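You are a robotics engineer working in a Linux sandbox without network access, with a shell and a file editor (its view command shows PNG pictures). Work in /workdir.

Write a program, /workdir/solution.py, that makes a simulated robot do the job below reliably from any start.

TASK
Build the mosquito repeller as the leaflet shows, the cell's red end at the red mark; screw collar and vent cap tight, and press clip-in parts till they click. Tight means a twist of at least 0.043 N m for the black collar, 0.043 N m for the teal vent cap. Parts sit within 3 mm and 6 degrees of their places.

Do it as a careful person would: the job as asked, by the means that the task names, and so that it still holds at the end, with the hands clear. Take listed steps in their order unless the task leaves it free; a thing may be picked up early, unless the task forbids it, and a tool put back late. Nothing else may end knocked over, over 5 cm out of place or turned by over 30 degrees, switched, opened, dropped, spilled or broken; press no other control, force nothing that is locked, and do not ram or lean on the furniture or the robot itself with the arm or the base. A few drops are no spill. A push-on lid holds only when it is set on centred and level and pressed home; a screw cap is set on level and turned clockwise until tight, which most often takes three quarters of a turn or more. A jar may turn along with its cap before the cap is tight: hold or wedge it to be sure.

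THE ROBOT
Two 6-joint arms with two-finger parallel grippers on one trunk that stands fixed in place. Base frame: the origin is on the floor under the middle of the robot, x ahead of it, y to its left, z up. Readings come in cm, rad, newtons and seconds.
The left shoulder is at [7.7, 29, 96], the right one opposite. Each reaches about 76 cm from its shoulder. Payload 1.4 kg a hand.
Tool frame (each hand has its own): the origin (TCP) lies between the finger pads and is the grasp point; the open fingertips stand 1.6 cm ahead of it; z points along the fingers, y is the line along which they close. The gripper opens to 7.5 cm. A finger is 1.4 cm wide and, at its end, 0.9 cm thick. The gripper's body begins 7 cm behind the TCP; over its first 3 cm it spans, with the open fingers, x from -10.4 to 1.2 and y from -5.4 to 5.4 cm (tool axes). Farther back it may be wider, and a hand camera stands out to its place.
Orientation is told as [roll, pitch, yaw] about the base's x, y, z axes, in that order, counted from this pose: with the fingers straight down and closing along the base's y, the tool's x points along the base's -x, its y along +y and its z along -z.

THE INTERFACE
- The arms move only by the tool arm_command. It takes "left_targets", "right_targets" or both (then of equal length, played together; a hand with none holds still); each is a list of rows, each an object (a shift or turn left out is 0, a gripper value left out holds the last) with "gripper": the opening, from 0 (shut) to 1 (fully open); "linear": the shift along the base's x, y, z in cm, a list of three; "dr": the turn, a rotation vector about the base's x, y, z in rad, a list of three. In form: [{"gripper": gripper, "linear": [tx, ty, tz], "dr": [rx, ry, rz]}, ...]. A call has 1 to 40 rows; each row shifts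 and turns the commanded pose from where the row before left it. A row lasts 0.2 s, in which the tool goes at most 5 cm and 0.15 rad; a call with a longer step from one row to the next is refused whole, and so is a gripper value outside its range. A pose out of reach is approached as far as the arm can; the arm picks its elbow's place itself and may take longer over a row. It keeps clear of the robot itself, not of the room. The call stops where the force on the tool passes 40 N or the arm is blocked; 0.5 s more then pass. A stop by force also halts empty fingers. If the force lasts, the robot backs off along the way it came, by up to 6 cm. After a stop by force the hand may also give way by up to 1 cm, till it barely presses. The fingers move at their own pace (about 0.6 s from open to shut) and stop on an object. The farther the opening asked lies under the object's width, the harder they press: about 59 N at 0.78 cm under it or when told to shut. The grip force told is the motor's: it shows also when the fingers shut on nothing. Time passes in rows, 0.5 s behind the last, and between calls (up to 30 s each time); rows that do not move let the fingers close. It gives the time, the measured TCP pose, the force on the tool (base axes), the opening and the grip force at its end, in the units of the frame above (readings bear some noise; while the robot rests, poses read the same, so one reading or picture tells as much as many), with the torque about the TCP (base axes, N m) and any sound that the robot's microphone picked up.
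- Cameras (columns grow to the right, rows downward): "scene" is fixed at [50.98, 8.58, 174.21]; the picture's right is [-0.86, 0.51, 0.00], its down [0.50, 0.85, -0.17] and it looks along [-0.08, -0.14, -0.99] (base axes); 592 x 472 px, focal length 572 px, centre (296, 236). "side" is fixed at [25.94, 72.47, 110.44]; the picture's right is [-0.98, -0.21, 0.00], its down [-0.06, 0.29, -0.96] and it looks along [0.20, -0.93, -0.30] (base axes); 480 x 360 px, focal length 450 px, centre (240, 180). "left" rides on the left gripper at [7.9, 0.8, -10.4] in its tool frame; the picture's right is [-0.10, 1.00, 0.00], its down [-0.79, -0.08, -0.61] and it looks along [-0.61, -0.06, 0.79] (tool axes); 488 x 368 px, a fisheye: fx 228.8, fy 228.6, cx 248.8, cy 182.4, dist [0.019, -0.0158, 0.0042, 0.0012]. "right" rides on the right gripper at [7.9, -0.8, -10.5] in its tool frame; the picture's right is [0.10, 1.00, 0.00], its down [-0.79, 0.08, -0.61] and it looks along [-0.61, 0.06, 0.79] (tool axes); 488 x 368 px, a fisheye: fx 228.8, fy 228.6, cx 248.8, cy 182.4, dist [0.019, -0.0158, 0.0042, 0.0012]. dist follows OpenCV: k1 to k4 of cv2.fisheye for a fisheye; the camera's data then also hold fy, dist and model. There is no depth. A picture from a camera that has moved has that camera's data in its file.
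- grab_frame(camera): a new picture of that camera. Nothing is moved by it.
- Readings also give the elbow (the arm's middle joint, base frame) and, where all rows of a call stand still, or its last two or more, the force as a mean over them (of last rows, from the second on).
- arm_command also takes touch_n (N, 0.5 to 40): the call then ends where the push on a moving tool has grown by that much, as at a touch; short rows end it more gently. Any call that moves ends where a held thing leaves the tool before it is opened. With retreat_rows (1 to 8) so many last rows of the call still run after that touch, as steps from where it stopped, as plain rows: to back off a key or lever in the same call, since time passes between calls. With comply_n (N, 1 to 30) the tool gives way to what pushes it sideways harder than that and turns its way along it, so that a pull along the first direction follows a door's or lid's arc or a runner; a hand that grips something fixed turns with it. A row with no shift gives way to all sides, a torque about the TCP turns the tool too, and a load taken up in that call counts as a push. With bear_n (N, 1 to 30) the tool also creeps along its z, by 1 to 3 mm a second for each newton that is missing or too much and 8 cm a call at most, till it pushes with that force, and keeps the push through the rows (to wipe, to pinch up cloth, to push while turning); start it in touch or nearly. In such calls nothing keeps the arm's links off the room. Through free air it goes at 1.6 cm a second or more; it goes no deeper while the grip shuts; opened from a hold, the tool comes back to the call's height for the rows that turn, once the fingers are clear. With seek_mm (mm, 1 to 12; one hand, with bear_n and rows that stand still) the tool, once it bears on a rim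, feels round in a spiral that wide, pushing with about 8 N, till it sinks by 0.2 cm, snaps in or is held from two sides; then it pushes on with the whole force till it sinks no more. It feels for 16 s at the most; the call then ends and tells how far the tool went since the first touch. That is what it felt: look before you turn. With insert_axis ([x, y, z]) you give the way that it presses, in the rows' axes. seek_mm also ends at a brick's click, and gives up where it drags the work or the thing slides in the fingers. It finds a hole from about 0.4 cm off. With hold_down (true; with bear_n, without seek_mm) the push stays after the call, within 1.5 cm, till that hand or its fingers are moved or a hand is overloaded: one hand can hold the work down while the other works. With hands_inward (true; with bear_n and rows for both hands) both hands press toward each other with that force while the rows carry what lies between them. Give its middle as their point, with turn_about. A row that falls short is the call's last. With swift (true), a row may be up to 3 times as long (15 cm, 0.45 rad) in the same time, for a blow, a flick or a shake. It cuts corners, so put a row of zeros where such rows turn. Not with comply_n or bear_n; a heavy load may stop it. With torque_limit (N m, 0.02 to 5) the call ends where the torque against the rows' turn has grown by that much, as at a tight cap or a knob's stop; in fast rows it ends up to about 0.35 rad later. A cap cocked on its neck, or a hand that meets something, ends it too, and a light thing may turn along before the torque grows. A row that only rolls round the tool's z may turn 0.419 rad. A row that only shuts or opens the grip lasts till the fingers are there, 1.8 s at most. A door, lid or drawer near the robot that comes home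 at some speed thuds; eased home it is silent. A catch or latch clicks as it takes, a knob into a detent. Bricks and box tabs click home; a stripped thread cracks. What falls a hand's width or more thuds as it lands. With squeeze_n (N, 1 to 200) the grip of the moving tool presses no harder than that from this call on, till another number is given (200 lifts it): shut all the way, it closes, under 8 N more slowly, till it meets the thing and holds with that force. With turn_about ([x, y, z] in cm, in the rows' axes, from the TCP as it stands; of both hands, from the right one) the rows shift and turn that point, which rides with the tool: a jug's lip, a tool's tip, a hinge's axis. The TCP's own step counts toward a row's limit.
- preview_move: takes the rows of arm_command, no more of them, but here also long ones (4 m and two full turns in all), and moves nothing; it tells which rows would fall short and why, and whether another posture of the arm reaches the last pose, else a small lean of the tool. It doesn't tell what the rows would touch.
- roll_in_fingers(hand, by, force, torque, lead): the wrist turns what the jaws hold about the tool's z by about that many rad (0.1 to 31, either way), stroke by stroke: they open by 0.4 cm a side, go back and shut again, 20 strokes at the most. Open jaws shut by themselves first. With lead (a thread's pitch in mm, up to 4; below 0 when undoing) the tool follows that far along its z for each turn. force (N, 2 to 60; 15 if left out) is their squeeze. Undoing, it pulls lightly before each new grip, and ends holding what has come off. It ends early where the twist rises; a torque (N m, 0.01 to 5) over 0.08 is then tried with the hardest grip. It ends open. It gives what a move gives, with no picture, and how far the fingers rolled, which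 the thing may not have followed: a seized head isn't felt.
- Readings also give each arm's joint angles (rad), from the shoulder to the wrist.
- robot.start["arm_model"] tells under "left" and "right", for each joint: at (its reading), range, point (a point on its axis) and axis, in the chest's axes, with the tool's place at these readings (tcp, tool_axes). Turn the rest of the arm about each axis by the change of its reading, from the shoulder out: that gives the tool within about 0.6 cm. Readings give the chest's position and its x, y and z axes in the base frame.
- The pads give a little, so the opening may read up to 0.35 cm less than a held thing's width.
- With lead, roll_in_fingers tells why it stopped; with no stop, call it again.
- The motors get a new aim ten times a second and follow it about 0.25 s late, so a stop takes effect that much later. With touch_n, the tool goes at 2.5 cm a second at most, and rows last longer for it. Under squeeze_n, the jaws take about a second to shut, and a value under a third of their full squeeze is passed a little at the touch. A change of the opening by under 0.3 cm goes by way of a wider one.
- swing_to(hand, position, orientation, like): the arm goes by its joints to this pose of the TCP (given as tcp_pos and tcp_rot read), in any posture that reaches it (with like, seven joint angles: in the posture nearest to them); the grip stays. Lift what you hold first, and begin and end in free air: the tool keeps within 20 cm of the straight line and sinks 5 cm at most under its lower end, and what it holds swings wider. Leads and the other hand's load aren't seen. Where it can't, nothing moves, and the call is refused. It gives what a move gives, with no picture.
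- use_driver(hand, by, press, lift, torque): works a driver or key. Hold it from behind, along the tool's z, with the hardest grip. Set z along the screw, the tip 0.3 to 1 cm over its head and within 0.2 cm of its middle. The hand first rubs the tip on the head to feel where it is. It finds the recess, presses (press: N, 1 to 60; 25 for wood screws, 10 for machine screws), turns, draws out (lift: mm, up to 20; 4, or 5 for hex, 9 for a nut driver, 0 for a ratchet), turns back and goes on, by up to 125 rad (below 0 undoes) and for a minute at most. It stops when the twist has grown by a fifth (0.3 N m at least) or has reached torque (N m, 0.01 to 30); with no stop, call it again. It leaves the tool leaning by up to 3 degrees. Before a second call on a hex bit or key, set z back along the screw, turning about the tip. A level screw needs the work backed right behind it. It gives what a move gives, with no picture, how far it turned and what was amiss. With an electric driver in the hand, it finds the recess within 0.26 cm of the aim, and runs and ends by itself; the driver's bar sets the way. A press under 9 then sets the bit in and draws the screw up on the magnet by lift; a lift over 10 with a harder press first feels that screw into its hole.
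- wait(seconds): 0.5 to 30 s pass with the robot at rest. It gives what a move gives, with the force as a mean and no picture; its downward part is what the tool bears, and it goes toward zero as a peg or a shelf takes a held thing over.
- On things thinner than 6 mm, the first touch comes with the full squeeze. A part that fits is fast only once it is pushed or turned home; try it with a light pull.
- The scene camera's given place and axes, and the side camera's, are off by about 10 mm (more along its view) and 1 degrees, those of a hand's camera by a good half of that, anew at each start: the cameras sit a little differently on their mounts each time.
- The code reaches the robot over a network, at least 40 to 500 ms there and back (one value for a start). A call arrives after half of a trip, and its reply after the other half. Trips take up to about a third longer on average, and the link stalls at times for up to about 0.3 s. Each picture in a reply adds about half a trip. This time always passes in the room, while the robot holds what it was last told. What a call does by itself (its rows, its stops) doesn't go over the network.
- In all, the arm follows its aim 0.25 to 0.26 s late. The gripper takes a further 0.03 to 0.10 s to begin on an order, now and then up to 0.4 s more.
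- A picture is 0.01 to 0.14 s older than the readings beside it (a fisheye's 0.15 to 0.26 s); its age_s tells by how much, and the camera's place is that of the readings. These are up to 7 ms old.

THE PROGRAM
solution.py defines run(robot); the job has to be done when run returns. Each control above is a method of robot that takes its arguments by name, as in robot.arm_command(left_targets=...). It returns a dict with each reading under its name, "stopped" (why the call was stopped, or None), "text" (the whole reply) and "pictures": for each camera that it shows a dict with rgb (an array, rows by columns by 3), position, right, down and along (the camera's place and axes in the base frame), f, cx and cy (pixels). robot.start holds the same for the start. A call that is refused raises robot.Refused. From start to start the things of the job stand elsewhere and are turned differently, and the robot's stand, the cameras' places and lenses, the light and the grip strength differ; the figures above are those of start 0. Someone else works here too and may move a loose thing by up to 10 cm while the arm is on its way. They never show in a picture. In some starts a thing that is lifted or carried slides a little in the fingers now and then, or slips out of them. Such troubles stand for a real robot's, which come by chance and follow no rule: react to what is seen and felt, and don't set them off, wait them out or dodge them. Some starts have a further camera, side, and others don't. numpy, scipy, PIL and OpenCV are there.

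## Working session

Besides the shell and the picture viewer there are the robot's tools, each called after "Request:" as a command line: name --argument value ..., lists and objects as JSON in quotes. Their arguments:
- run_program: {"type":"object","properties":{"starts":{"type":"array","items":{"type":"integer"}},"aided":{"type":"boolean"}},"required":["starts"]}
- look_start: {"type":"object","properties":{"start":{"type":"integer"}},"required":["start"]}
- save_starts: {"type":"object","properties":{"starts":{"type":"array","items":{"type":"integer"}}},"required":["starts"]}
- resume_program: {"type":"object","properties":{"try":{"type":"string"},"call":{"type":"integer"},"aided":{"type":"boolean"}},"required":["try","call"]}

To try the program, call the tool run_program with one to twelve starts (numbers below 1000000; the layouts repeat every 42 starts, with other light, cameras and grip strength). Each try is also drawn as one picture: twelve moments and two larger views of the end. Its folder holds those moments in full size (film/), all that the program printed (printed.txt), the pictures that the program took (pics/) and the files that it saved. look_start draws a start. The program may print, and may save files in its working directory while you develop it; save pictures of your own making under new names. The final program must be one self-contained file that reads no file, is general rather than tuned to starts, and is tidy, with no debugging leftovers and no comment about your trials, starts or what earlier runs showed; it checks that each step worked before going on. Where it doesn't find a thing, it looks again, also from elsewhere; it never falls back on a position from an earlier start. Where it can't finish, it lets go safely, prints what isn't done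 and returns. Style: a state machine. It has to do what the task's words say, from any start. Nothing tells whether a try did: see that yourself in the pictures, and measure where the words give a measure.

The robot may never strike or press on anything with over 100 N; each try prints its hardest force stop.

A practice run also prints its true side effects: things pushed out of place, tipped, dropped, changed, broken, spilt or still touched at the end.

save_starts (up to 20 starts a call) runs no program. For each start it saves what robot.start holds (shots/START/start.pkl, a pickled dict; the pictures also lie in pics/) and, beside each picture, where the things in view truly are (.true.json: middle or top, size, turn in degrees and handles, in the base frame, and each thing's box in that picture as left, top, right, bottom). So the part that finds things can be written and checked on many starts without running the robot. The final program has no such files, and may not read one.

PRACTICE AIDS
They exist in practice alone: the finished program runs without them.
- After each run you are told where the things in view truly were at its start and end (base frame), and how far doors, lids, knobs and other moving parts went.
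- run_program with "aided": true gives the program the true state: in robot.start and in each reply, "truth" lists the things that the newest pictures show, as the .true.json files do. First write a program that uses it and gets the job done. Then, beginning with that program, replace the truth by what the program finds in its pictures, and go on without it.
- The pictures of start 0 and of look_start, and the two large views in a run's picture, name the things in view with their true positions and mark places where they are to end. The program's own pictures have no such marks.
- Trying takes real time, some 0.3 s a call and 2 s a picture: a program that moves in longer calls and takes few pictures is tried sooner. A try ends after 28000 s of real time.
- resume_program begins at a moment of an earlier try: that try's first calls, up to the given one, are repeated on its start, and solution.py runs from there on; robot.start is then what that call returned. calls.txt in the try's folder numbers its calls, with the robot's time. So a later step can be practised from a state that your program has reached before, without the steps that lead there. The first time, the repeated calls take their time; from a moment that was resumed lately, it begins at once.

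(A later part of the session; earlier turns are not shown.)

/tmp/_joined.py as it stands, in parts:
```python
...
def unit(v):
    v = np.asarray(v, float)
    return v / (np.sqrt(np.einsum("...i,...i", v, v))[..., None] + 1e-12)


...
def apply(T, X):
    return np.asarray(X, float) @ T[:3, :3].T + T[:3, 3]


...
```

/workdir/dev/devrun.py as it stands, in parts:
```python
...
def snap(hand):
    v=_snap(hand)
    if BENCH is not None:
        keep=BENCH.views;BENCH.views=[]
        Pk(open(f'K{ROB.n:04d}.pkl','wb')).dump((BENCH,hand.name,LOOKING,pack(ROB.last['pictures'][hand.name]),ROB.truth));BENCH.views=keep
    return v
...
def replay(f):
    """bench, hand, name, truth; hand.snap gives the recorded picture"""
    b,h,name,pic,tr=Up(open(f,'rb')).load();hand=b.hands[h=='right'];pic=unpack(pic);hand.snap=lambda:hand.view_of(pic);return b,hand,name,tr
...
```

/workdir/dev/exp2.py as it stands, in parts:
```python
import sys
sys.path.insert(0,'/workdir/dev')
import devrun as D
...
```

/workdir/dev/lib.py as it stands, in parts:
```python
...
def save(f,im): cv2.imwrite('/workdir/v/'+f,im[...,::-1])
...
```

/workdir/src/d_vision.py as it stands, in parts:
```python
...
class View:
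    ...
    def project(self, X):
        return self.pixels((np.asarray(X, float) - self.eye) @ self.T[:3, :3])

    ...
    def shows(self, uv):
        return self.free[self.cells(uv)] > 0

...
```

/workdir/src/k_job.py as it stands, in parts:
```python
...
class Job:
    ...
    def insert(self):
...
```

```bash
cd /workdir; cat src/i_*.py src/j_*.py
```

```text
# ---------------------------------------------------------------- planning grips

FINGERTIP = 1.6
YAWS = np.arange(16) * np.pi / 8


def contact_length(G, band):
    """How much of the part's flank lies on the finger's face, for tool poses G in the part's frame."""
    heights = np.linspace(band[0], band[2], 40)
    X = (np.outer(heights, EZ) - G[..., None, :3, 3]) @ G[..., :3, :3]
    on = (X[..., 2] < FINGERTIP - 0.1) & (X[..., 2] > -1.5) & (X[..., 0] < 0.55) & (X[..., 0] > finger_side(X[..., 2])[0] + 0.15)
    return on.mean(-1) * (band[2] - band[0])


def squared_up(name, T):
    """A round part's pose, turned about its own axis so that its y is level."""
    return T if PARTS[name].turns else T @ pose(about(2, np.arctan2(T[2, 1], T[2, 0])))


def aligned(name, T, like):
    """A round part's pose, turned about its own axis to be like another."""
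    return T if PARTS[name].turns else pose(turn_onto(like[:3, 2], T[:3, 2]) @ like[:3, :3], T[:3, 3])


def gripped(name, T):
    """Where the shutting fingers put a part that had pose T in the tool frame."""
    R, middle = T[:3, :3], apply(T, PARTS[name].band[1] * EZ) * [1, 0, 1]
    if len(PARTS[name].widths) > 1:
        across = R[:, np.abs(R[1]).argmax()]
        R = turn_onto(across, np.sign(across[1]) * EY) @ R
    else:
        R = turn_onto(R[:, 2], unit(R[:, 2] * [1, 0, 1])) @ R
    return pose(R, middle - PARTS[name].band[1] * R[:, 2])


def seat_poses(name, carrier):
    """The poses in which the part is home in its carrier."""
    part = PARTS[name]
    turns = np.arange(part.turns) * 2 * np.pi / part.turns if part.turns else YAWS
    return carrier.T @ part.seat @ pose(about(2, turns))


@dataclass
class Leg:
    """One grip by one hand, which takes a part to one of some equivalent poses."""
    hand: Hand
    grip: np.ndarray
    width: float
    goals: np.ndarray
    final: bool
    cost: float


class Planner:
    """Finds the cheapest way from where a part lies to its seat, setting it down three times at the most.

    Costs are kept for each hand, direction of closing and kind of grip (tilt, depth and offset).
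    A bold planner also tries grips off the middle and close to other things.
    """

    def __init__(self, name, bench, bold=False):
        self.name, self.part, self.shape, self.bench, self.bold = name, PARTS[name], SHAPES[name], bench, bold
        self.relief, part = bench.relief(name), self.part
        tilts, depths, offsets = (g.ravel() for g in np.meshgrid(
            np.arange(-18, 18) * np.pi / 18 if not bold else np.arange(-36, 36) * np.pi / 36,
            [-0.15, 0.05, 0.25, 0.45, 0.8, 1.5], [0, -0.3, 0.3] if bold else [0]))
        R = about(1, tilts) @ DOWN
        kinds = pose(R, part.band[1] * EZ + R[..., 2] * (depths - FINGERTIP)[:, None] + R[..., 0] * offsets[:, None])
        contact = np.minimum(contact_length(kinds, part.band), 5 * np.maximum(depths, 0) + 2 * np.cos(tilts) ** 2)
        firm = contact > 0.28
        self.weakness = 0.5 / np.minimum(contact[firm], 1.6) + np.abs(offsets[firm])
        closings = YAWS if len(part.widths) == 1 else np.arange(4) * QUARTER
        self.widths = np.resize(part.widths, len(closings))
        self.grips = pose(about(2, closings))[:, None] @ kinds[firm]

    def room(self, T, width, gap, tight=False):
        return np.concatenate([self.relief.close_room(batch, width, min(Arm.OPEN, width + gap), tight)
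                               for batch in np.array_split(T, 1 + len(T) // 2000)])

    def costs(self, poses, lift, kinds=True, narrow=False, upright=2):
        """For part poses: the cost of each grip with each hand; infinite where it can't be done."""
        tool_z, tool_y = (np.einsum("pi,aki->pak", poses[:, 2, :3], self.grips[..., :3, k]) for k in (2, 1))
        high = (poses @ [0, 0, self.part.band[1], 1])[:, 2, None, None] > TABLE + 4
        likely = (np.abs(tool_y) < (0.75 if narrow else 0.3)) & (-tool_z > np.where(high, 0.1, 0.45)) & kinds
        cost = np.full((len(self.bench.hands), *likely.shape), np.inf, np.float32)
        for width in set(self.widths) - {np.inf}:
            at = np.nonzero(likely & (self.widths == width)[:, None])
            T = poses[at[0]] @ self.grips[at[1:]]
            reach = np.array([np.minimum(hand.cal.solve(T)[1], hand.cal.solve(shifted(T, lift * EZ))[1])
                              for hand in self.bench.hands])
            price, open_ = np.full(len(T), np.inf), reach.max(0) > 0.05
            for gap, tight, extra in ((1.6, False, 0), (0.7, False, 0.5), (0.5, True, 1.5))[:1 + narrow + (narrow and self.bold)]:
                room = self.room(T[open_], width, gap, tight)
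                price[open_] = np.where(room > 0.03, extra + 3 * np.maximum(0.3 - room, 0), np.inf)
                open_ &= np.isinf(price)
            price += upright * np.arccos(np.minimum(-tool_z[at], 1)) ** 2 + 4 * tool_y[at] ** 2
            for k in range(len(cost)):
                cost[(k, *at)] = np.where(reach[k] > 0.05, price + 3 * np.maximum(0.3 - reach[k], 0), np.inf)
        return cost

    def steady_rests(self):
        if self.name in ("cell", "wick"):
            return [LYING]
        return [rest for rest in self.part.rests if np.abs(rest[2]).max() > 0.99 and rest[2, 2] > -0.9]

    def stops(self, start, seat):
        """Poses in which the part can be set down on a flat, free spot, and a price for each."""
        pad = self.bench.pad.T[:3, 3]
        spots = (pad * [1, 1, 0] + table_grid((-10, -21), (8, 24), 1.0)).reshape(-1, 3)
        levels = self.relief.height(spots, self.relief.exact)
        around = self.relief.height(spots[:, None] + 4 * about(2, YAWS)[..., 0], self.relief.coarse)
        crowd = (around - levels[:, None]).clip(0, 4).mean(1) + 99 * (levels > TABLE + PAD_TOP + 0.1)
        wishes = [(min(pad[0], 33), 0.3 * pad[1]), (start[:2, 3] + seat[:2, 3]) / 2, start[:2, 3], seat[:2, 3], pad[:2] - 5]
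        found = []
        for rest in self.steady_rests():
            outline = self.shape.edges[::1 + len(self.shape.edges) // 60, :3]
            low = (outline @ rest[2]) < (outline @ rest[2]).min() + 0.4
            for yaw in YAWS if len(self.part.widths) > 1 or abs(rest[2, 2]) < 0.99 else [0]:
                poses = laid(self.shape, np.tile(about(2, yaw) @ rest, (len(spots), 1, 1)), spots, levels)
                X = outline @ poses[0, :3, :3].T + poses[:, None, :3, 3]
                free = self.relief.height(X, self.relief.coarse).max(1) < levels + 0.1
                free &= (on_pad(self.bench.pad, X[:, low], 1.0) | (levels < TABLE + 0.1)[:, None]).all(1)
                free[free] = norm(X[free][:, low, None, :2] - pad[:2] - HOLLOWS, axis=3).min((1, 2), initial=9) > 1.3
                for wish in wishes:
                    price = norm(spots[:, :2] - wish, axis=1) + 4 * crowd + 99 * ~free
                    k = price.argmin()
                    if price[k] < 99:
                        found.append((squared_up(self.name, poses[k]), 0.2 * crowd[k] + 0.5 * (rest is not self.part.rests[0])))
                        free &= norm(spots - spots[k], axis=1) > 3
        return np.array([T for T, _ in found]).reshape(-1, 4, 4), np.array([price for _, price in found])

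    def turns(self):
        return pose(about(2, [0] if self.part.turns else YAWS))

    def any_turn(self, cost):
        """Costs where the part may be turned about its own axis at will."""
        return np.broadcast_to(cost.min(-2, keepdims=True), cost.shape) if not self.part.turns else cost

    def first_leg(self, shunned=()):
        """The next grip to take, or None; shunned grips (hand and tool pose) are taken only in need."""
        part, start = self.part, squared_up(self.name, self.bench.things[self.name].T)
        seats = seat_poses(self.name, self.bench.things[part.carrier])
        pick = self.costs(start[None], 3.0, narrow=True)[:, 0] + self.weakness
        for hand, tool in shunned:
            pick[self.bench.hands.index(hand)] += 1.5 * (np.abs(start @ self.grips - tool)[..., :3, :3].max((-1, -2)) < 0.45)
        X = apply(seats[0], self.shape.skin[:, :3])
        lift = (self.relief.height(X, self.relief.exact) - X[:, 2]).max() + 1.5
        home = self.costs(shifted(seats[:part.turns or 1], part.spare * EZ), lift, narrow=True, upright=12)
        home = 2 * self.any_turn(home.min(1))
        options = [(pick + home, seats, True)]
        if options[0][0].min() > 4.5 and np.isfinite(pick).any():
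            stops, prices = self.stops(start, seats[0])
            if len(stops):
                useful = np.isfinite(pick).any((0, 1)) | np.isfinite(home).any((0, 1)) | (self.weakness < 1)
                at_stop = self.any_turn(self.costs(stops, 3.0, useful))
                onward = (at_stop + (home + self.weakness)[:, None]).min((0, 2, 3)) + prices + 3
                for _ in range(2):
                    later = (at_stop + onward[:, None, None]).min(1) + self.weakness
                    onward = np.minimum(onward, (at_stop + later[:, None]).min((0, 2, 3)) + prices + 4)
                k = ((pick[:, None] + at_stop).min((0, 2, 3)) + onward).argmin()
                options.append((pick + at_stop[:, k] + onward[k], stops[k] @ self.turns(), False))
        cost, goals, final = min(options, key=lambda option: option[0].min())
        if not np.isfinite(cost).any():
            return None
        h, a, k = np.unravel_index(cost.argmin(), cost.shape)
        return Leg(self.bench.hands[h], self.grips[a, k], self.widths[a], goals, final, cost.min())


# ---------------------------------------------------------------- what is where

LYING_STILL = spread(0.15, 0.15, 0.005, 0.001, 0.001, 0.03)
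SEATED = spread(0.04, 0.04, 0.03, 0.006, 0.006, 0.01)
SURVEY = {"right": [((-2, -8), 0), ((-1, -20), -0.6), ((-2, -2), 0.5), ((1, -16), 0.4)],
          "left": [((-2, 8), 0), ((-3, 26), 0.3), ((-2, 2), -0.4), ((1, 22), -0.7)]}
FOUND, SURE = 0.4, 0.75


class Bench:
    """The things on the table, as the hands' cameras have seen them. The pad fixes the frame."""

    def __init__(self, robot):
        self.hands = [Hand(robot, name) for name in ("left", "right")]
        self.things, self.lost, self.views = {"trunk": Thing("trunk", np.eye(4))}, {}, []
        views = [hand.view_of(robot.start["pictures"][hand.name]) for hand in self.hands]
        self.place_pad(views + [View(robot.start["pictures"]["scene"])])
        self.lost = {name: None for name in PARTS}

    def place_pad(self, views):
        grid = table_grid((25, -35), (65, 20), 1)
        maps = [pad_evidence(view, shifted(np.tile(view.T, (grid.size // 3, 1, 1)), -grid.reshape(-1, 3)), 1.6) for view in views]
        total = sum(cv2.dilate(m.reshape(grid.shape[:2]), np.ones((5, 5))) for m in maps)
        self.pad = self.things["pad"] = Thing("pad", pose(t=grid.reshape(-1, 3)[cv2.GaussianBlur(total, (0, 0), 1.5).argmax()]))
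        self.things["leaflet"] = Thing("leaflet", pose(about(1, -0.94), (12.8, 9.5, 0)), base=self.pad)

    @property
    def scene(self):
        return list(self.things.values())

    def relief(self, *without):
        """The heights to keep above; where a lost part may be, that is its own height."""
        things, blanket = [thing for thing in self.scene if thing.name not in without], 0
        for name, place in self.lost.items():
            height = np.ptp(SHAPES[name].corners[:, 2]) + PAD_TOP
            if place is None:
                blanket = max(blanket, min(height, 9))
            else:
                things.append(Thing("area", pose(t=(*place[:2], TABLE)), shape=Shape(WOOD, 9).drum(13, 0, height)))
        return Relief(things, blanket)

    def use(self, hand):
        """Gets the other hand out of the way."""
        for other in self.hands:
            if other is not hand:
                other.park(self.relief())

    def place(self, found):
        """Notes where a part is; what is fitted to it goes along."""
        self.lost.pop(found.name, None)
        for thing in self.scene:
            if thing.base and thing.base.name == found.name:
                thing.base = found
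        self.things[found.name] = found

    def lose(self, name):
        self.lost[name] = self.things.pop(name).middle

    def look(self, hand, name=None):
        """Takes a picture and fits the camera, the held part and the things in view to it.

        Returns the view; the named part gets a rating of how well it was seen.
        """
        view = hand.snap()
        if hand.held:
            hand.check_grip(view)
            view = view.without([Thing(hand.held.name, view.T @ inverse(hand.mount) @ hand.held.T)], 5)
        expected, prior, scene = view.T, view.cov, self.scene
        near = [thing for thing in scene if thing.name in PARTS and norm(thing.middle - view.eye) < 32
                and view.shows(view.project(apply(thing.T, thing.shape.corners))).mean() > 0.2]
        located = hand.locate(view, [self.pad, *near], scene)
        if name in self.things:
            target = self.things[name].base or self.things[name]
            target.cov = target.cov + spread(0.3, 0.3, 0, 0, 0, 0.05)
            group = [thing for thing in scene if target in (thing, thing.base)]
            start = nudged(target.T, best_nudge(view, group, scene, target.T[:3, 3], target.cov))
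            adjust([view], group, [target], scene, FINE[1:], [start])
        if located:
            loose = [thing for thing in scene if thing.name in PARTS and not thing.base and any(thing in (t, t.base) for t in near)]
            for thing in loose:
                thing.cov = LYING_STILL.copy() if thing.level else thing.cov + spread(*[0.1] * 3, *[0.02] * 3)
            start, view.T = view.T, expected
            adjust([view], [self.pad, *near], [view, *loose], scene, (3, 2, 2), [start])
            hand.cal.learn(view.sensitivity, prior, gap(view.T, expected), view.cov + spread(*[0.02] * 3, *[0.001] * 3))
            self.balance(hand, view)
            self.views = [*self.views[-11:], view]
        if name in self.things:
            self.things[name].rating = rating(self.things[name], [view], scene)
        return view

    def check_around(self, view, point, needed=None):
        """Gives up the places of loose parts near a point that the view does not confirm."""
        strays = {needed} if needed and self.things[needed].rating < FOUND and not self.things[needed].base else set()
        for thing in self.scene:
            if thing.name in PARTS and not thing.base and norm(thing.middle[:2] - point[:2]) < 20:
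                shown = view.skin(thing, self.scene)[2].sum()
                if shown > max(40, 0.4 * view.skin(thing, [], masked=False)[2].sum()) and rating(thing, [view], self.scene) < 0.1:
                    strays.add(thing.name)
        for name in strays:
            self.lose(name)
        if strays:
            self.views = [view]
            raise Trouble("no longer in its place: " + ", ".join(PARTS[name].title for name in strays))

    def balance(self, hand, view):
        """Takes the pad's colour as the camera's grey."""
        uv = view.skin(self.pad, self.scene)[0]
        if len(uv) > 300 and len(hand.whites) < 6:
            hand.whites.append(np.median(view.sample(uv), 0))
            hand.white[:] = np.median(hand.whites, 0)
            for old in self.views:
                old.maps.pop("colours", None)

    def look_at(self, hand, point, distance, **where):
        relief = self.relief()
        T, cost = hand.vantage(point, distance, relief, **where)
        if cost < 100:
            self.use(hand)
            hand.travel(T, relief)
            self.look(hand)

    def nearest_hand(self, point):
        return min(self.hands, key=lambda hand: norm(point - hand.chain.base) + 15 * bool(hand.held))

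    def search(self, name, grid):
        """Looks for a part in the recent views and keeps it if it is found."""
        found = Search(name, self.views, self.scene).run(grid) if self.views else []
        if found and found[0].rating > FOUND:
            self.place(found[0])
        elif name in self.things:
            self.lose(name)
        return found[0] if found else None

    def survey(self, turn=0.0):
        """Looks over the whole table and searches it for the parts that are lost."""
        self.views, centre = [], self.pad.T[:3, 3]
        for hand in reversed(self.hands):
            for offset, bearing in SURVEY[hand.name]:
                self.look_at(hand, centre + [*offset, 0], 33, bearing=bearing + turn)
        grid, guesses = table_grid(centre[:2] - [16, 34], centre[:2] + [13, 42], 0.4), {}
        for name in [name for name in PARTS if name in self.lost]:
            guesses[name] = self.search(name, grid)
        for name, guess in guesses.items():
            if name in self.lost and guess:
                self.lost[name] = guess.middle

    def inspect(self, name, point, reach, distance, turn=0.0):
        """Looks at a place from two sides, and searches it for a part."""
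        hand = self.nearest_hand(point)
        self.views = []
        for bearing, slant in ((-0.6, 0.45), (0.6, 0.7)):
            self.look_at(hand, point, distance, bearing=bearing + wrap(turn, 1.5), slant=slant)
        return self.search(name, table_grid(point[:2] - reach, point[:2] + reach, 0.3))

    def find_lost(self, turn):
        """Looks for lost parts around where they were, and failing that all over the table."""
        for name, place in list(self.lost.items()):
            if place is not None:
                self.inspect(name, place, 13, 27, turn)
        if self.lost:
            self.survey(wrap(turn + 0.3, 1.2))
```

```bash
cd /workdir; cat src/k_*.py; cat dev/devrun.py; cat dev/lib.py; cat dev/lg.sh dev/sheet.py
```

```text
# ---------------------------------------------------------------- the job

MOST_TROUBLES = 10
SQUEEZE = 40


class Job:
    """The state machine. Each state is a method that returns the next state."""

    def __init__(self, robot):
        self.bench = Bench(robot)
        self.todo, self.troubles, self.shunned = list(STEPS), 0, []
        self.leg, self.turn, self.ledges, self.pecks = None, 0, [], 0

    def run(self):
        state = self.survey
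        while state:
            state = self.step(state)

    def step(self, state):
        try:
            return state()
        except Trouble as trouble:
            print(trouble)
            self.troubles += 1
            if state == self.finish:
                return None
            return self.recover if self.troubles < MOST_TROUBLES else self.finish

    @property
    def name(self):
        return self.todo[0]

    @property
    def part(self):
        return PARTS[self.name]

    @property
    def hand(self):
        return self.leg.hand

    @property
    def tip(self):
        """The point of the held part that has to find its way in (tool frame)."""
        return self.hand.held.middle if self.name == "cell" else self.hand.held.T[:3, 3]

    @property
    def clicked(self):
        return "snap" in self.hand.heard or "click" in self.hand.heard

    def over_seat(self, height):
        """The tool pose that holds the part this far above its seat."""
        seat = seat_poses(self.name, self.bench.things[self.part.carrier])[self.turn]
        return shifted(seat, height * EZ) @ inverse(self.hand.held.T)

    def offset(self):
        return apply(self.hand.tool, self.tip) - apply(self.over_seat(0), self.tip)

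    def widest_opening(self, T, relief):
        openings = np.minimum(self.leg.width + np.array([2.4, 1.6, 1.1, 0.7, 0.5]), Arm.OPEN)
        return next((opening for opening in openings if relief.close_room(T, self.leg.width, opening + 0.3) > 0), openings[-1])

    def best_goal(self, goals, relief):
        """Which of some equivalent poses suits the part as it is held."""
        tools = goals @ inverse(self.hand.held.T)
        joints, reach = self.hand.cal.solve(tools)
        reach = np.minimum(reach, self.hand.cal.solve(shifted(tools, 3 * EZ))[1])
        room = relief.close_room(tools, self.leg.width, self.leg.width + 1.0)
        cost = 10 * np.maximum(0.3 - reach, 0) + 100 * (reach < 0.02) + 5 * np.maximum(0.2 - room, 0) + 4 * tools[:, 2, 1] ** 2
        return np.argmin(cost + 0.3 * np.abs(joints[:, 5]))

    def hover(self, T, opening=None, name=None):
        """Goes above a tool pose and makes sure that everything around it is still in its place."""
        relief = self.bench.relief()
        self.bench.use(self.hand)
        self.hand.travel(self.hand.clear_above(T, relief, opening or self.hand.width), relief, opening)
        self.bench.check_around(self.bench.look(self.hand, name), T[:3, 3], name)

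    def withdraw(self, hand):
        hand.slide(hand.clear_above(hand.tool, self.bench.relief(), hand.width))

    # States: finding and picking up.

    def survey(self):
        self.bench.survey()
        return self.locate

    def locate(self):
        bench = self.bench
        bench.find_lost(0.3 * self.troubles)
        for name in ("foot", self.name):
            if name in bench.lost:
                raise Trouble(f"the {PARTS[name].title} is nowhere to be seen")
        if self.leg and self.hand.held:
            return self.approach if self.leg.final else self.put_aside
        bench.inspect(self.name, bench.things[self.name].middle, 2, 19, 0.3 * self.troubles)
        return self.locate if self.name in bench.lost else self.plan

    def plan(self):
        for bold in (False, True):
            leg = Planner(self.name, self.bench, bold).first_leg(self.shunned)
            if leg:
                self.leg = leg
                return self.pick
        raise Trouble(f"no grip takes the {self.part.title} to its place")

    def pick(self):
        bench, hand, thing = self.bench, self.hand, self.bench.things[self.name]
        planned, hand.heard = squared_up(self.name, thing.T), ""

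        def grasp():
            return aligned(self.name, thing.T, planned) @ self.leg.grip

        opening = self.widest_opening(grasp(), bench.relief(self.name))
        self.hover(grasp(), opening, self.name)
        self.shunned.append((hand, grasp()))
        hand.slide(shifted(grasp(), 0.5 * EZ))
        bench.look(hand, self.name)
        hand.settle(grasp(), FINGERTIP * EZ, within=0.08, height=0.08, tilt=0.02)
        before = inverse(hand.tool) @ thing.T
        hand.grip(0, squeeze_n=SQUEEZE)
        if abs(hand.width - self.leg.width + 0.12) > 0.25:
            hand.open_to(opening)
            raise Trouble(f"the fingers missed the {self.part.title}")
        hand.take(self.name, gripped(self.name, before))
        del bench.things[self.name]
        self.shunned.pop()
        hand.slide(shifted(hand.tool, 2 * EZ), 0.6)
        return self.approach if self.leg.final else self.set_down

    def put_aside(self):
        """Picks a free spot for the held part, so that it can be gripped anew."""
        planner = Planner(self.name, self.bench)
        stops = planner.stops(self.hand.tool, self.hand.tool)[0]
        self.leg.goals, self.leg.final = (stops[:, None] @ planner.turns()).reshape(-1, 4, 4), False
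        return self.set_down

    def set_down(self):
        bench, hand, relief = self.bench, self.hand, self.bench.relief()
        goal = self.leg.goals[self.best_goal(self.leg.goals, relief)]
        self.hover(goal @ inverse(hand.held.T))
        tool = goal @ inverse(hand.held.T)
        hand.slide(shifted(tool, 0.4 * EZ))
        hand.settle(shifted(tool, 0.15 * EZ), FINGERTIP * EZ, within=0.3, height=0.08, tilt=0.02, tries=3)
        hand.dip(0.35, FINGERTIP * EZ)
        hand.relax()
        T = hand.tool @ hand.held.T
        hand.open_to(self.widest_opening(hand.tool, relief))
        bench.things[self.name] = Thing(self.name, shifted(goal, (T - goal)[:3, 3] * [1, 1, 0]), RESTING, level=True)
        self.withdraw(hand)
        return self.locate

    # States: fitting.

    def approach(self):
        seats = seat_poses(self.name, self.bench.things[self.part.carrier])
        self.turn = self.best_goal(shifted(seats, self.part.spare * EZ), self.bench.relief())
        self.hover(self.over_seat(0), name=self.part.carrier)
        self.ledges, self.pecks, self.hand.heard = list(self.part.ledges), 0, ""
        return self.align

    def align(self):
        bench, hand, ledge = self.bench, self.hand, self.ledges[0]
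        if self.offset()[2] > ledge + 0.8:
            hand.slide(self.over_seat(ledge + 0.4), 0.6)
        aside = 0.03 * np.sqrt(max(self.pecks - 1, 0)) * about(2, 2.4 * self.pecks)[:, 0]
        for _ in range(3):
            bench.look(hand, self.part.carrier)
            if hand.settle(shifted(self.over_seat(ledge), aside), self.tip, within=0.035, height=0.07, above=0.15) < 0.12:
                break
        return self.insert

    def insert(self):
        bench, hand, ledge = self.bench, self.hand, self.ledges[0]
        hand.dip(0.6, self.tip)
        if not self.clicked:
            hand.push(4, self.tip)
        hand.relax()
        if not self.clicked:
            bench.look(hand, self.part.carrier)
        height = self.offset()[2]
        if not self.clicked and height > ledge - 0.3:
            hand.correct_depth(ledge - 0.03 - height)
            self.pecks += 1
            if self.pecks % 2 == 0:
                hand.seek(8)
        if self.clicked:
            return self.release
        if self.offset()[2] < ledge - 0.3:
            self.ledges = [lower for lower in self.ledges[1:] if lower < self.offset()[2] + 0.1]
            return self.align if self.ledges else self.sink
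        if self.pecks > 5:
            self.leg.final = self.name == "wick"
            raise Trouble(f"the {self.part.title} does not find its way in")
        hand.nudge(np.eye(6)[1] * (ledge + 0.2 - self.offset()[2]) / hand.slopes(self.tip)[2, 1], free=False)
        return self.align

    def sink(self):
        hand = self.hand
        if self.offset()[2] > self.part.spare + 0.4:
            hand.slide(self.over_seat(self.part.spare + 0.2), 0.4, free=False)
        hand.push(3, self.tip)
        return {LOOSE: self.release, CLIP: self.press, SCREW: self.screw}[self.part.fixing]

    def press(self):
        for force in (8, 14, 20):
            if not self.clicked:
                self.hand.push(force, self.tip)
        return self.release

    def screw(self):
        hand = self.hand
        hand.relax()
        hand.routine(hand.robot.roll_in_fingers, hand=hand.name, by=12, force=6, lead=3)
        return self.release

    def release(self):
        bench, hand, part = self.bench, self.hand, self.part
        hand.relax()
        hand.open_to(self.widest_opening(hand.tool, bench.relief()))
        carrier = bench.things[part.carrier]
        base = carrier.base or carrier
        bench.things[self.name] = Thing(self.name, inverse(base.T) @ seat_poses(self.name, carrier)[self.turn], base=base)
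        self.withdraw(hand)
        return self.check

    def check(self):
        self.bench.look(self.hand, self.name)
        self.todo, self.troubles, self.shunned = self.todo[1:], 0, []
        return self.locate if self.todo else self.finish

    # States: when something went wrong, and at the end.

    def recover(self):
        for hand in self.bench.hands:
            if hand.held and hand.width < self.leg.width - 0.45:
                self.bench.lost[self.name] = apply(hand.tool, hand.held.middle)
                hand.open_to(3)
            elif hand.held and self.leg.final and self.clicked:
                return self.release
            self.withdraw(hand)
        return self.locate

    def finish(self):
        if self.todo:
            print("Not done:", ", ".join(PARTS[name].title for name in self.todo))
        for hand in self.bench.hands:
            hand.park(self.bench.relief())


def run(robot):
    Job(robot).run()
"""dev wrapper: logging, checkpoints, picture records"""
import os,sys
os.environ['OMP_NUM_THREADS']=os.environ['OPENBLAS_NUM_THREADS']='1'
import lib,re,traceback,json
from lib import *
class Rob:
    def __init__(s,r,n=0): s.r=r;s.n=n;s.start=r.start;s.Refused=r.Refused;s.truth={};s.clock=0;s.note(r.start)
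    def note(s,rep):
        s.clock=rep.get('clock',s.clock);s.last=rep
        t=rep.get('truth')
        if t:
            for x in (t['things'] if isinstance(t,dict) else t):
                if x['name'] in SHORT: s.truth[SHORT[x['name']]]=x
    def __getattr__(s,k):
        f=getattr(s.r,k)
        def g(**a):
            rep=f(**a);s.n+=k!='preview_move';s.note(rep);print(s.n,k,{x:y for x,y in a.items() if 'targets' not in x},*[l for l in rep['text'].splitlines() if not re.match('chest|(left|right)_(elbow|joint)|truth',l)],sep=' | ',file=CALLS,flush=True)
            extra=[l for l in rep['text'].splitlines() if re.search('sound|heard|click|thud|crack|short|reach|clear',l,re.I) and 'seek' not in a]
            if extra or rep.get('stopped'): P('   !!',(rep.get('stopped') or '').split('; the comm')[0],*extra)
            return rep
        return g
def P(*a): print(*[f'{x:.2f}' if isinstance(x,(float,np.floating)) else x for x in a],file=LOG,flush=True)
QUIET=False
MM=np.array([10,10,10,57.3,57.3,57.3])
def f1(v): return '['+' '.join('%.1f'%x for x in v)+']'
def record(view,things,tag,at,size):
    im=cv2.hconcat([closeup(view,at,size,240),closeup(view,at,size,240,things)]);cv2.imwrite(f'L{ROB.n:04d}_{tag}.png',im[...,::-1])
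def closeup(v,X,size,n=260,things=()):
    z=unit(X-v.eye);r=unit(np.cross(z,EZ));dn=np.cross(z,r);a,b=np.meshgrid(*[np.linspace(-size,size,n)]*2)
    uv=v.project(X+a[...,None]*r+b[...,None]*dn).astype(np.float32);im=cv2.remap(v.image,uv,None,cv2.INTER_CUBIC)
    im=(255*np.clip(im/np.percentile(im,99.5),0,1)**.8).astype(np.uint8)
    for t in things:
        Q=v.contour(t,things)[0]-v.eye;Q=Q*(norm(X-v.eye)/(Q@z))[:,None]
        for p in Q: cv2.circle(im,tuple(np.round((np.array([p@r,p@dn])/size+1)/2*(n-1)*16).astype(int)),10,(255,0,255),-1,cv2.LINE_AA,4)
    return im
def true_rel(name,ref='foot'):
    t,f=ROB.truth.get(name),ROB.truth.get(ref)
    if not t or not f: return ''
    d=(np.array(t['centre'])-f['centre'])@about(2,np.radians(f['yaw']));return f"TRUE {name} rel {d[0]:.2f} {d[1]:.2f} z{t['foot_top_z'][0]-75:.1f}-{t['foot_top_z'][1]-75:.1f} t{t['tilt']} y{wrap(t['yaw']-f['yaw'],360):.0f}"
_look=Bench.look
_snap=Hand.snap
def snap(hand):
    v=_snap(hand)
    if BENCH is not None:
        keep=BENCH.views;BENCH.views=[]
        Pk(open(f'K{ROB.n:04d}.pkl','wb')).dump((BENCH,hand.name,LOOKING,pack(ROB.last['pictures'][hand.name]),ROB.truth));BENCH.views=keep
    return v
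Hand.snap=snap;BENCH=ROB=None
def replay(f):
    """bench, hand, name, truth; hand.snap gives the recorded picture"""
    b,h,name,pic,tr=Up(open(f,'rb')).load();hand=b.hands[h=='right'];pic=unpack(pic);hand.snap=lambda:hand.view_of(pic);return b,hand,name,tr
def look(b,hand,name=None):
    global BENCH,LOOKING
    BENCH,LOOKING=b,name
    e=hand.tool;t0=b.things[name].T if name in b.things else None;h0=hand.held.T if hand.held else None
    v=_look(b,hand,name);o=[f'  #{ROB.n} look {hand.name[0]}','' if b.views and b.views[-1] is v else 'NOLOC',f1(gap(hand.tool,e)*MM)]
    things=b.scene
    if name in b.things: t=b.things[name];o+=[name,t.rating,f1(gap(t.T,t0)*MM)];at,size=t.middle,min(t.shape.radius,4)+1
    if hand.held:
        o+=['held',hand.held.rating,f1(gap(hand.held.T,h0)*MM)];w=Thing(hand.held.name,v.T@inverse(hand.mount)@hand.held.T);things=things+[w];at,size=w.middle-.5*EZ,w.shape.radius+1
    if name in b.things or hand.held:
        u=copy(v);u.free=hand.view_of(ROB.last['pictures'][hand.name]).free if 'pictures' in ROB.last and ROB.last['pictures'] else v.free;record(u,things,name or 'held',at,size)
    if not QUIET or 'NOLOC' in o: P(*o)
    return v
Bench.look=look
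_search=Bench.search
def search(b,name,grid):
    t=_search(b,name,grid);tr=ROB.truth.get(name);e='';bad=False
    if t and tr and 'pad' in ROB.truth: e=f1((t.middle-b.pad.middle-tr['centre']+ROB.truth['pad']['centre'])*10)+f" tilt {np.degrees(np.arccos(np.clip(t.T[2,2],-1,1))):.0f}/{tr['tilt']} yaw {np.degrees(np.arctan2(t.T[1,0],t.T[0,0])):.0f}/{tr['yaw']}"
    if e: bad=norm(t.middle-b.pad.middle-tr['centre']+ROB.truth['pad']['centre'])>.3 or abs(np.degrees(np.arccos(np.clip(t.T[2,2],-1,1)))-tr['tilt'])>8 or (PARTS[name].turns and abs(wrap(np.degrees(np.arctan2(t.T[1,0],t.T[0,0]))-tr['yaw'],360/PARTS[name].turns))>6 and tr['tilt']<30)
    if not QUIET or not t or t.rating<.6 or bad: P('  search',name,t and t.rating,e);return t
Bench.search=search
_settle=Arm.settle
def settle(h,T,point=(0,0,0),**k):
    n=ROB.n;r=_settle(h,T,point,**k);ROB.settled=(ROB.n-n,f1(np.r_[apply(T,point)-apply(h.tool,point),gap(T,h.tool)[3:]]*MM));return r
Arm.settle=settle
lib.print=P
class Pk(pickle.Pickler):
    def persistent_id(s,o):
        if isinstance(o,Rob): return 'rob'
        if isinstance(o,Shape): return next((k for k,v in SHAPES.items() if v is o),None)
class Up(pickle.Unpickler):
    def persistent_load(s,k): return ROB if k=='rob' else SHAPES[k]
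def checkpoint(job,state):
    import gzip
    b=job.bench;keep=b.views;b.views=[]
    try: Pk(open(f'ck{ROB.n:04d}.pkl','wb')).dump((job,state.__name__,ROB.n,ROB.truth))
    except Exception as e: os.remove(f'ck{ROB.n:04d}.pkl')
    b.views=keep
def begin(robot,resume=None):
    global LOG,CALLS,ROB
    LOG=open('log.txt','w');CALLS=open('replies.txt','w');ROB=Rob(robot)
    if resume:
        job,state,ROB.n,ROB.truth=Up(open(resume,'rb')).load();return job,getattr(job,state)
    job=Job(ROB);return job,job.survey
def status(job):
    h=job.leg.hand;o=[]
    if h.held and job.leg.final and hasattr(job,'turn'):
        try: o+=[f1(job.offset()*10),'r%.1f/%.1f'%(job.bench.things[job.part.carrier].rating,h.held.rating)]
        except Exception: pass
    return o+[true_rel(job.name)[10+len(job.name):]]
def drive(job,state,until=None):
    while state:
        n=state.__name__;o=[]
        if n=='pick': o=[job.name,job.leg.hand.name,'final' if job.leg.final else 'stop',f'th={np.degrees(np.arctan2(np.hypot(*job.leg.grip[:2,2]),-job.leg.grip[2,2])):.0f}',job.leg.cost,f't={ROB.clock:.0f}']
        elif n in VERBOSE: o=status(job)
        if n not in('locate','plan','approach','set_down','align','sink','release') or not QUIET: P(f'{n.upper()} #{ROB.n}',*o)
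        checkpoint(job,state)
        if until and until(job,state): return
        try: state=job.step(state) if hasattr(job,'step') else state()
        except Exception: P(traceback.format_exc()[-700:]);return
VERBOSE=('align','insert','sink','press','screw','release','check')
_routine=Arm.routine
def routine(h,c,**a):
    t=ROB.clock;r=_routine(h,c,**a);P('  routine %.0fs'%(ROB.clock-t),*[l[:150] for l in r['text'].splitlines() if not re.match('clock|chest|left|right|truth|stopped|heard',l)]);return r
Arm.routine=routine
import glob,pickle,os,sys,time
def source(skip=()): return ''.join(open(f).read() for f in sorted(glob.glob('/workdir/src/*.py')) if os.path.basename(f)[0] not in skip)
open("/tmp/_joined.py","w").write(source());exec(compile(source(),"/tmp/_joined.py","exec"))
np.set_printoptions(precision=2,suppress=True,linewidth=190)
NAMES=dict(foot='weighted heater foot',cell='green heater cell',refill='amber refill',wick='beige wick',cover='teal cell cover',holder='white wick holder',collar='black collar',shell='white heater shell',ring='brown heating ring',cap='teal vent cap',button='orange button cap',lens='green lamp lens',pad='grey parts pad')
SHORT={v:k for k,v in NAMES.items()}
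def start_of(s): return pickle.load(open(f'/workdir/shots/{s}/start.pkl','rb'))
def truth_of(s):
    import json
    return {SHORT[t['name']]:t for f in glob.glob(f'/workdir/shots/{s%42}/pics/*.true.json') for t in json.load(open(f))['things'] if t['name'] in SHORT}
def pack(p): return {**p,'rgb':cv2.imencode('.png',p['rgb'])[1]}
def unpack(p): return {**p,'rgb':cv2.imdecode(p['rgb'],1)}
def stream(f):
    with open(f,'rb') as h:
        while True:
            try: yield pickle.load(h)
            except EOFError: return
def tile(ims,cols):
    h=max(i.shape[0] for i in ims);w=max(i.shape[1] for i in ims)
    M=np.zeros((h*((len(ims)+cols-1)//cols),w*cols,3),np.uint8)
    for k,i in enumerate(ims): M[k//cols*h:k//cols*h+i.shape[0],k%cols*w:k%cols*w+i.shape[1]]=i
    return M
def save(f,im): cv2.imwrite('/workdir/v/'+f,im[...,::-1])
def draw(v,things,z=1,scene=None,at=None,size=None,gain=1,dots=True):
    im=np.clip(v.image*gain*(.6+.4*v.free[...,None]),0,255).astype(np.uint8);o=np.zeros(2)
    if at is not None: o=np.array(at)-size/2/z
    im=cv2.warpAffine(im,np.array([[z,0,-o[0]*z],[0,z,-o[1]*z]],float),(size,size) if size else (int(im.shape[1]*z),int(im.shape[0]*z)),flags=cv2.INTER_CUBIC)
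    for t in things if dots else ():
        for u in v.contour(t,things if scene is None else scene)[1]: cv2.circle(im,tuple(np.round((u-o)*z*16).astype(int)),10,(255,0,255),-1,cv2.LINE_AA,4)
    return im
class Fake:
    def __init__(s,st): s.start=st
for d in /workdir/runs/$1*; do echo "== ${d##*/}"; cut -c1-${2:-200} $d/log.txt; done
"""sheet.py 018_start36:12,14h 018_start1:5 -> v/a.png"""
import sys,glob,cv2,numpy as np
ims=[]
for arg in sys.argv[1:]:
  r,ns=arg.split(':');run=glob.glob('/workdir/runs/'+r+'*' if '_' not in r else '/workdir/runs/'+r)[0];fs=sorted(glob.glob(f'{run}/L*_*.png'))
  for n in ns.split(','):
    half=n.endswith('h');n=int(n.rstrip('h'));f=min(fs,key=lambda f:abs(int(f.split('/L')[-1][:4])-n));im=cv2.imread(f);cv2.putText(im,f.split('/L')[-1][:-4],(3,14),0,.5,(0,255,255),1);ims+=[im[:,:240]]+([] if half else [im[:,240:]])
c=min(len(ims),4);ims+=[ims[0]*0]*(-len(ims)%c)
cv2.imwrite('/workdir/v/a.png',cv2.vconcat([cv2.hconcat(ims[k:k+c]) for k in range(0,len(ims),c)]))
```

```bash
cd /workdir; ls v | head -80; ls runs | tail -20; cut -c1-170 runs/021_start20/log.txt | sed -n 1,140p
```

```text
a.png
b.png
c.png
010_start9
011_start30
012_start30
013_start30
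014_start30
015_start30
016_start30
017_start30
018_start1
018_start20
018_start36
018_start41
019_start1
019_start20
019_start36
019_start41
020_start20
020_start36
021_start20
021_start36
SURVEY #0
  search cover 0.92 [2.7 -1.5 -4.6] tilt 10/0 yaw -15/165.0
  search collar 0.54 [-0.5 -0.2 -0.0] tilt 0/0 yaw -60/-146.0
PICK #33 cell right stop th=90 5.31 t=98
PICK #61 cell left final th=90 1.86 t=155
INSERT #87 [0.6 -0.4 10.6] r1.1/0.9 2.25 -0.08 z2.3-4.9 t90 y1
INSERT #104 [0.6 -0.5 10.3] r1.1/0.8 2.34 -0.12 z2.2-4.8 t90 y1
CHECK #113 2.19 0.05 z1.1-3.7 t90 y0
PICK #122 cover right stop th=0 3.99 t=278
PICK #147 cover left final th=10 1.52 t=336
INSERT #170 [1.2 -0.8 7.6] r0.9/1.0 2.28 0.01 z2.8-4.8 t1 y0
INSERT #183 [1.0 -0.6 7.1] r0.9/1.0 2.28 0.01 z2.8-4.7 t1 y0
  routine 20s the left tool went since the first touch: [0.19, 0.0, -0.06]
INSERT #198 [0.5 -0.7 6.6] r0.9/1.0 2.28 0.01 z2.7-4.8 t1 y1
INSERT #210 [1.2 0.1 7.1] r0.9/0.6 2.38 -0.03 z2.7-4.9 t2 y1
   !! stopped in row 2 (left hand): it sank and bears again, or is held from two sides heard: snap
  routine 5s the left tool went since the first touch: [-0.02, 0.0, -0.51]
CHECK #220 2.25 -0.08 z1.9-3.8 t0 y1
PICK #229 lens right stop th=10 4.96 t=502
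no longer in its place: lamp lens
RECOVER #232
PICK #246 lens right stop th=10 4.96 t=542
PICK #272 lens left final th=0 1.14 t=598
INSERT #304 [0.9 -0.3 8.0] r1.2/0.4 5.89 1.85 z2.6-4.2 t2 y-48
   !!  heard: snap
CHECK #309 5.84 1.98 z1.8-3.4 t0 y-48
PICK #318 button left final th=0 1.14 t=698
INSERT #342 [1.1 -0.1 8.3] r1.1/0.7 5.96 -2.09 z2.7-4.4 t0 y-153
PRESS #348 [-0.9 -0.2 -0.8] r1.1/0.6 5.77 -2.02 z1.9-3.5 t0 y-153
   !!  heard: snap
CHECK #352 5.86 -2.05 z1.8-3.4 t0 y-153
PICK #361 refill right final th=10 1.12 t=788
INSERT #396 [0.4 0.4 11.7] r1.0/0.7 -3.53 -0.13 z3.4-8.8 t1 y0
INSERT #417 [0.2 0.4 11.5] r1.0/0.7 -3.53 -0.13 z3.4-8.8 t1 y0
PRESS #423 [0.3 -2.5 -2.6] r1.1/0.5 -3.53 -0.13 z2.0-7.5 t1 y0
CHECK #429 -3.58 0.00 z2.0-7.4 t0 y0
PICK #438 holder left final th=0 1.91 t=945
INSERT #458 [0.4 -0.5 7.1] r0.3/0.9 -3.62 -0.09 z7.7-9.1 t1 y-102
INSERT #470 [0.4 -0.1 6.9] r0.3/0.8 -3.53 -0.13 z7.5-8.9 t1 y-102
   !!  heard: snap
CHECK #476 -3.58 0.00 z6.8-8.2 t0 y-102
  search collar 0.47 [0.0 -0.0 0.1] tilt 0/0 yaw -59/-145.0
PICK #485 collar right final th=0 0.63 t=1036
INSERT #517 [0.4 0.3 20.9] r0.3/0.7 -3.58 0.00 z8.4-10.7 t1 y112
INSERT #540 [0.5 0.4 13.1] r0.1/0.7 -3.45 0.05 z7.6-9.9 t1 y112
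SCREW #547 [-1.1 -1.0 3.4] r0.1/0.6 -3.81 -0.01 z6.8-9.1 t1 y112
   !! the arm has no room for the strokes
  routine 18s fingers rolled: 0.035 strokes: 2
CHECK #553 -3.55 0.09 z6.9-9.1 t0 y110
PICK #561 wick right final th=10 2.62 t=1198
INSERT #598 [0.2 0.2 63.2] r0.9/0.8 -3.68 0.04 z8.7-17.2 t0 y92
CHECK #608 -3.58 0.00 z2.4-10.9 t2 y92
PICK #616 shell right final th=20 3.39 t=1312
INSERT #653 [0.1 0.4 28.1] r1.1/0.8 -3.60 0.22 z5.0-12.6 t1 y0
INSERT #671 [0.2 0.2 9.5] r1.1/0.8 -3.64 0.13 z3.2-10.7 t1 y-1
PRESS #678 [0.1 -1.3 2.9] r1.0/0.7 -3.68 0.04 z2.7-10.2 t1 y-1
CHECK #684 -3.68 0.04 z2.7-10.1 t0 y0
PICK #692 ring left final th=0 1.86 t=1467
INSERT #718 [0.1 -0.3 25.5] r1.0/0.9 -3.58 0.00 z10.7-12.9 t1 y-179
INSERT #731 [0.6 -0.2 13.6] r1.0/0.8 -3.49 -0.04 z9.5-11.8 t1 y-179
INSERT #745 [0.4 -0.1 13.3] r1.0/0.8 -3.58 0.00 z9.6-11.8 t1 y-179
   !!  heard: snap
CHECK #750 -3.58 0.00 z9.1-11.3 t0 y-179
PICK #759 cap left final th=0 0.31 t=1604
INSERT #783 [0.6 -0.7 13.3] r1.0/1.0 -3.58 0.00 z10.5-13.0 t0 y-173
INSERT #796 [0.5 -0.4 8.0] r1.0/1.0 -3.58 0.00 z10.0-12.4 t0 y-174
INSERT #806 [0.5 -0.6 7.7] r0.9/1.0 -3.58 0.00 z10.0-12.4 t0 y-173
  routine 20s the left tool went since the first touch: [0.2, 0.23, 0.02]
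INSERT #821 [0.4 -0.9 7.5] r1.0/1.0 -3.62 -0.09 z10.0-12.4 t1 y-173
INSERT #835 [0.5 -0.5 7.6] r0.9/1.0 -3.62 -0.09 z10.0-12.4 t1 y-173
  routine 20s the left tool went since the first touch: [0.17, 0.23, 0.01]
INSERT #855 [0.4 -0.8 7.8] r1.0/1.0 -3.72 -0.05 z9.9-12.4 t1 y-173
INSERT #869 [0.8 -0.9 8.0] r0.8/1.0 -3.62 -0.09 z9.9-12.5 t1 y-173
  routine 20s the left tool went since the first touch: [0.2, 0.2, 0.01]
the vent cap does not find its way in
RECOVER #876
PUT_ASIDE #878
   !!  heard: pop, pop
  #896 look l NOLOC [0.0 0.0 0.0 0.0 0.0 0.0]
  search cap 0.30 [20.3 -26.2 -20.3] tilt 61/107 yaw -34/-116.0
  #902 look l NOLOC [0.0 -0.0 -0.1 0.0 0.0 0.0]
  search cap 0.17 [22.4 -15.7 -15.9] tilt 65/107 yaw 12/-116.0
  search cap 0.13 [4.6 -3.0 -3.1] tilt 90/107 yaw 161/-116.0
the vent cap is nowhere to be seen
RECOVER #928
  #936 look l NOLOC [0.0 -0.0 -0.1 0.0 0.0 0.0]
  search cap 0.14 [24.0 -12.5 -15.9] tilt 65/107 yaw 3/-116.0
  search cap 0.06 [4.8 -3.6 -3.1] tilt 90/107 yaw -64/-116.0
the vent cap is nowhere to be seen
RECOVER #962
  search cap 0.01 [4.7 -2.7 -3.1] tilt 90/107 yaw 152/-116.0
  search cap 0.05 [15.8 -7.9 -9.9] tilt 68/107 yaw 41/-116.0
the vent cap is nowhere to be seen
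RECOVER #996
  search cap -0.03 [5.7 -6.9 -2.3] tilt 95/107 yaw -121/-116.0
  #1021 look l NOLOC [0.0 0.0 0.0 0.0 0.0 0.0]
  search cap -0.03 [-0.1 0.2 0.3] tilt 107/107 yaw -124/-116.0
the vent cap is nowhere to be seen
RECOVER #1030
  search cap -0.05 [14.7 -17.5 -10.3] tilt 65/107 yaw 85/-116.0
  search cap 0.09 [4.0 -3.9 -3.1] tilt 90/107 yaw -39/-116.0
the vent cap is nowhere to be seen
RECOVER #1064
  #1072 look l NOLOC [0.0 0.0 0.0 0.0 -0.0 -0.0]
  search cap 0.13 [18.7 -15.3 -10.5] tilt 64/107 yaw -15/-116.0
  search cap 0.02 [6.0 -3.7 -3.0] tilt 90/107 yaw 149/-116.0
the vent cap is nowhere to be seen
RECOVER #1098
  #1106 look l NOLOC [0.0 0.0 0.0 0.0 0.0 0.0]
  search cap 0.34 [24.4 -15.4 -19.4] tilt 64/107 yaw -9/-116.0
  search cap 0.02 [4.4 -4.7 -3.1] tilt 90/107 yaw -28/-116.0
the vent cap is nowhere to be seen
RECOVER #1132
  search cap 0.01 [4.6 -2.1 -3.1] tilt 90/107 yaw -177/-116.0
  #1157 look l NOLOC [0.0 -0.0 0.1 -0.0 -0.0 -0.0]
  search cap 0.02 [7.5 -5.3 -3.0] tilt 90/107 yaw 126/-116.0
the vent cap is nowhere to be seen
RECOVER #1166
  search cap 0.08 [5.2 -3.6 -3.1] tilt 90/107 yaw -18/-116.0
  #1191 look l NOLOC [-0.1 -0.0 0.1 -0.0 0.0 -0.0]
  search cap -0.03 [-0.3 0.4 0.7] tilt 107/107 yaw 101/-116.0
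the vent cap is nowhere to be seen
FINISH #1200
Not done: vent cap
```

View /workdir/start0/pics/000_scene.png

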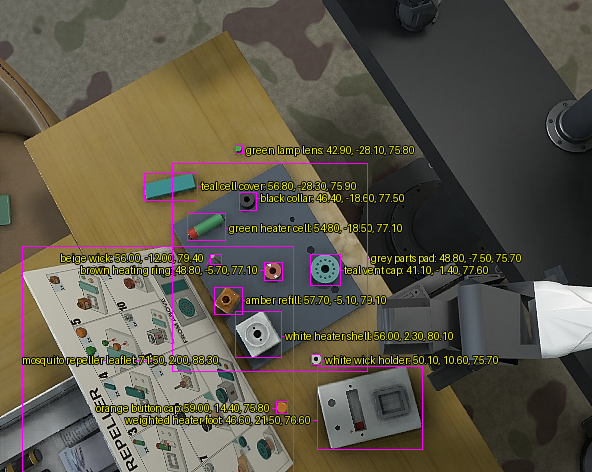

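```bash
cd /workdir; ls runs; ls pics | head; ls dev; du -sh runs; df -h . | tail -1; ls runs/021_start20 | grep -v '^[KLc]' ; ls runs/021_start20/pics | head -8
```

```text
004_start4
005_start0
006_start19
006_start49
006_start7
007_start4
007_start6
008_start4
009_start3
009_start5
010_start15
010_start19
010_start2
010_start23
010_start24
010_start25
010_start32
010_start35
010_start6
010_start9
011_start30
012_start30
013_start30
014_start30
015_start30
016_start30
017_start30
018_start1
018_start20
018_start36
018_start41
019_start1
019_start20
019_start36
019_start41
020_start20
020_start36
021_start20
021_start36
__pycache__
ba.py
cam.py
col.npy
col.py
col2.py
data.py
devrun.py
exp1.py
exp2.py
fing.json
fing.py
kin.py
lg.sh
lib.py
loc.py
models.py
par.json
rig.py
sheet.py
t1.py
t10.py
t11.py
t12.py
t13.py
t14.py
t15.py
t16.py
t17.py
t18.py
t19.py
t2.py
t3.py
t4.py
t5.py
t6.py
t7.py
t8.py
t9.py
vis.py
1.2G	runs
/dev/vda        252G  2.8G   79G   4% /
film
film.png
log.txt
pics
printed.txt
replies.txt
solution.py
000_left.json
000_left.png
000_right.json
000_right.png
000_scene.json
000_scene.png
000_side.json
000_side.png
```

```bash
cd /workdir; export OMP_NUM_THREADS=1; cat > dev/t20.py <<'E'
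# rectified leaflet from the best hand view
import sys;sys.path.insert(0,'/workdir/dev')
from devrun import *
import devrun as D
best=[]
for f in sorted(glob.glob('/workdir/runs/021_start*/K*.pkl'))[::1]:
    try: b,h,name,tr=replay(f)
    except Exception as e: continue
    v=h.snap();L=b.things['leaflet']
    X=apply(L.T,np.array([(x,y,0) for x in np.linspace(0,30,12) for y in np.linspace(-21,21,16)]))
    ok=v.shows(v.project(X));d=norm(X-v.eye,axis=1);c=np.abs(unit(X-v.eye)@L.T[:3,2])
    best.append(((ok*c/d**2).sum(),f))
best.sort(reverse=True);print(best[:6])
ims=[]
for s,f in best[:1]:
    b,h,name,tr=replay(f);v=h.snap();L=b.things['leaflet']
    x,y=np.meshgrid(np.linspace(33,-1,680),np.linspace(23,-23,920),indexing='ij')
    uv=v.project(apply(L.T,np.stack([x,y,0*x],-1))).astype(np.float32)
    save('a.png',cv2.remap(v.image,uv,None,cv2.INTER_CUBIC).clip(0,255).astype(np.uint8))
E
python3 dev/t20.py; ls runs/00[1-5]*/ | head -40
```

```text
[(np.float64(0.10601615603035056), '/workdir/runs/021_start20/K0361.pkl'), (np.float64(0.10577281804465005), '/workdir/runs/021_start36/K1086.pkl'), (np.float64(0.10147535005514735), '/workdir/runs/021_start36/K1239.pkl'), (np.float64(0.10063430112486162), '/workdir/runs/021_start20/K0616.pkl'), (np.float64(0.09945770545363368), '/workdir/runs/021_start36/K1134.pkl'), (np.float64(0.09830453722778856), '/workdir/runs/021_start36/K0311.pkl')]
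runs/004_start4/:
pics

runs/005_start0/:
calls.txt
film
film.png
pics
printed.txt
solution.py
```

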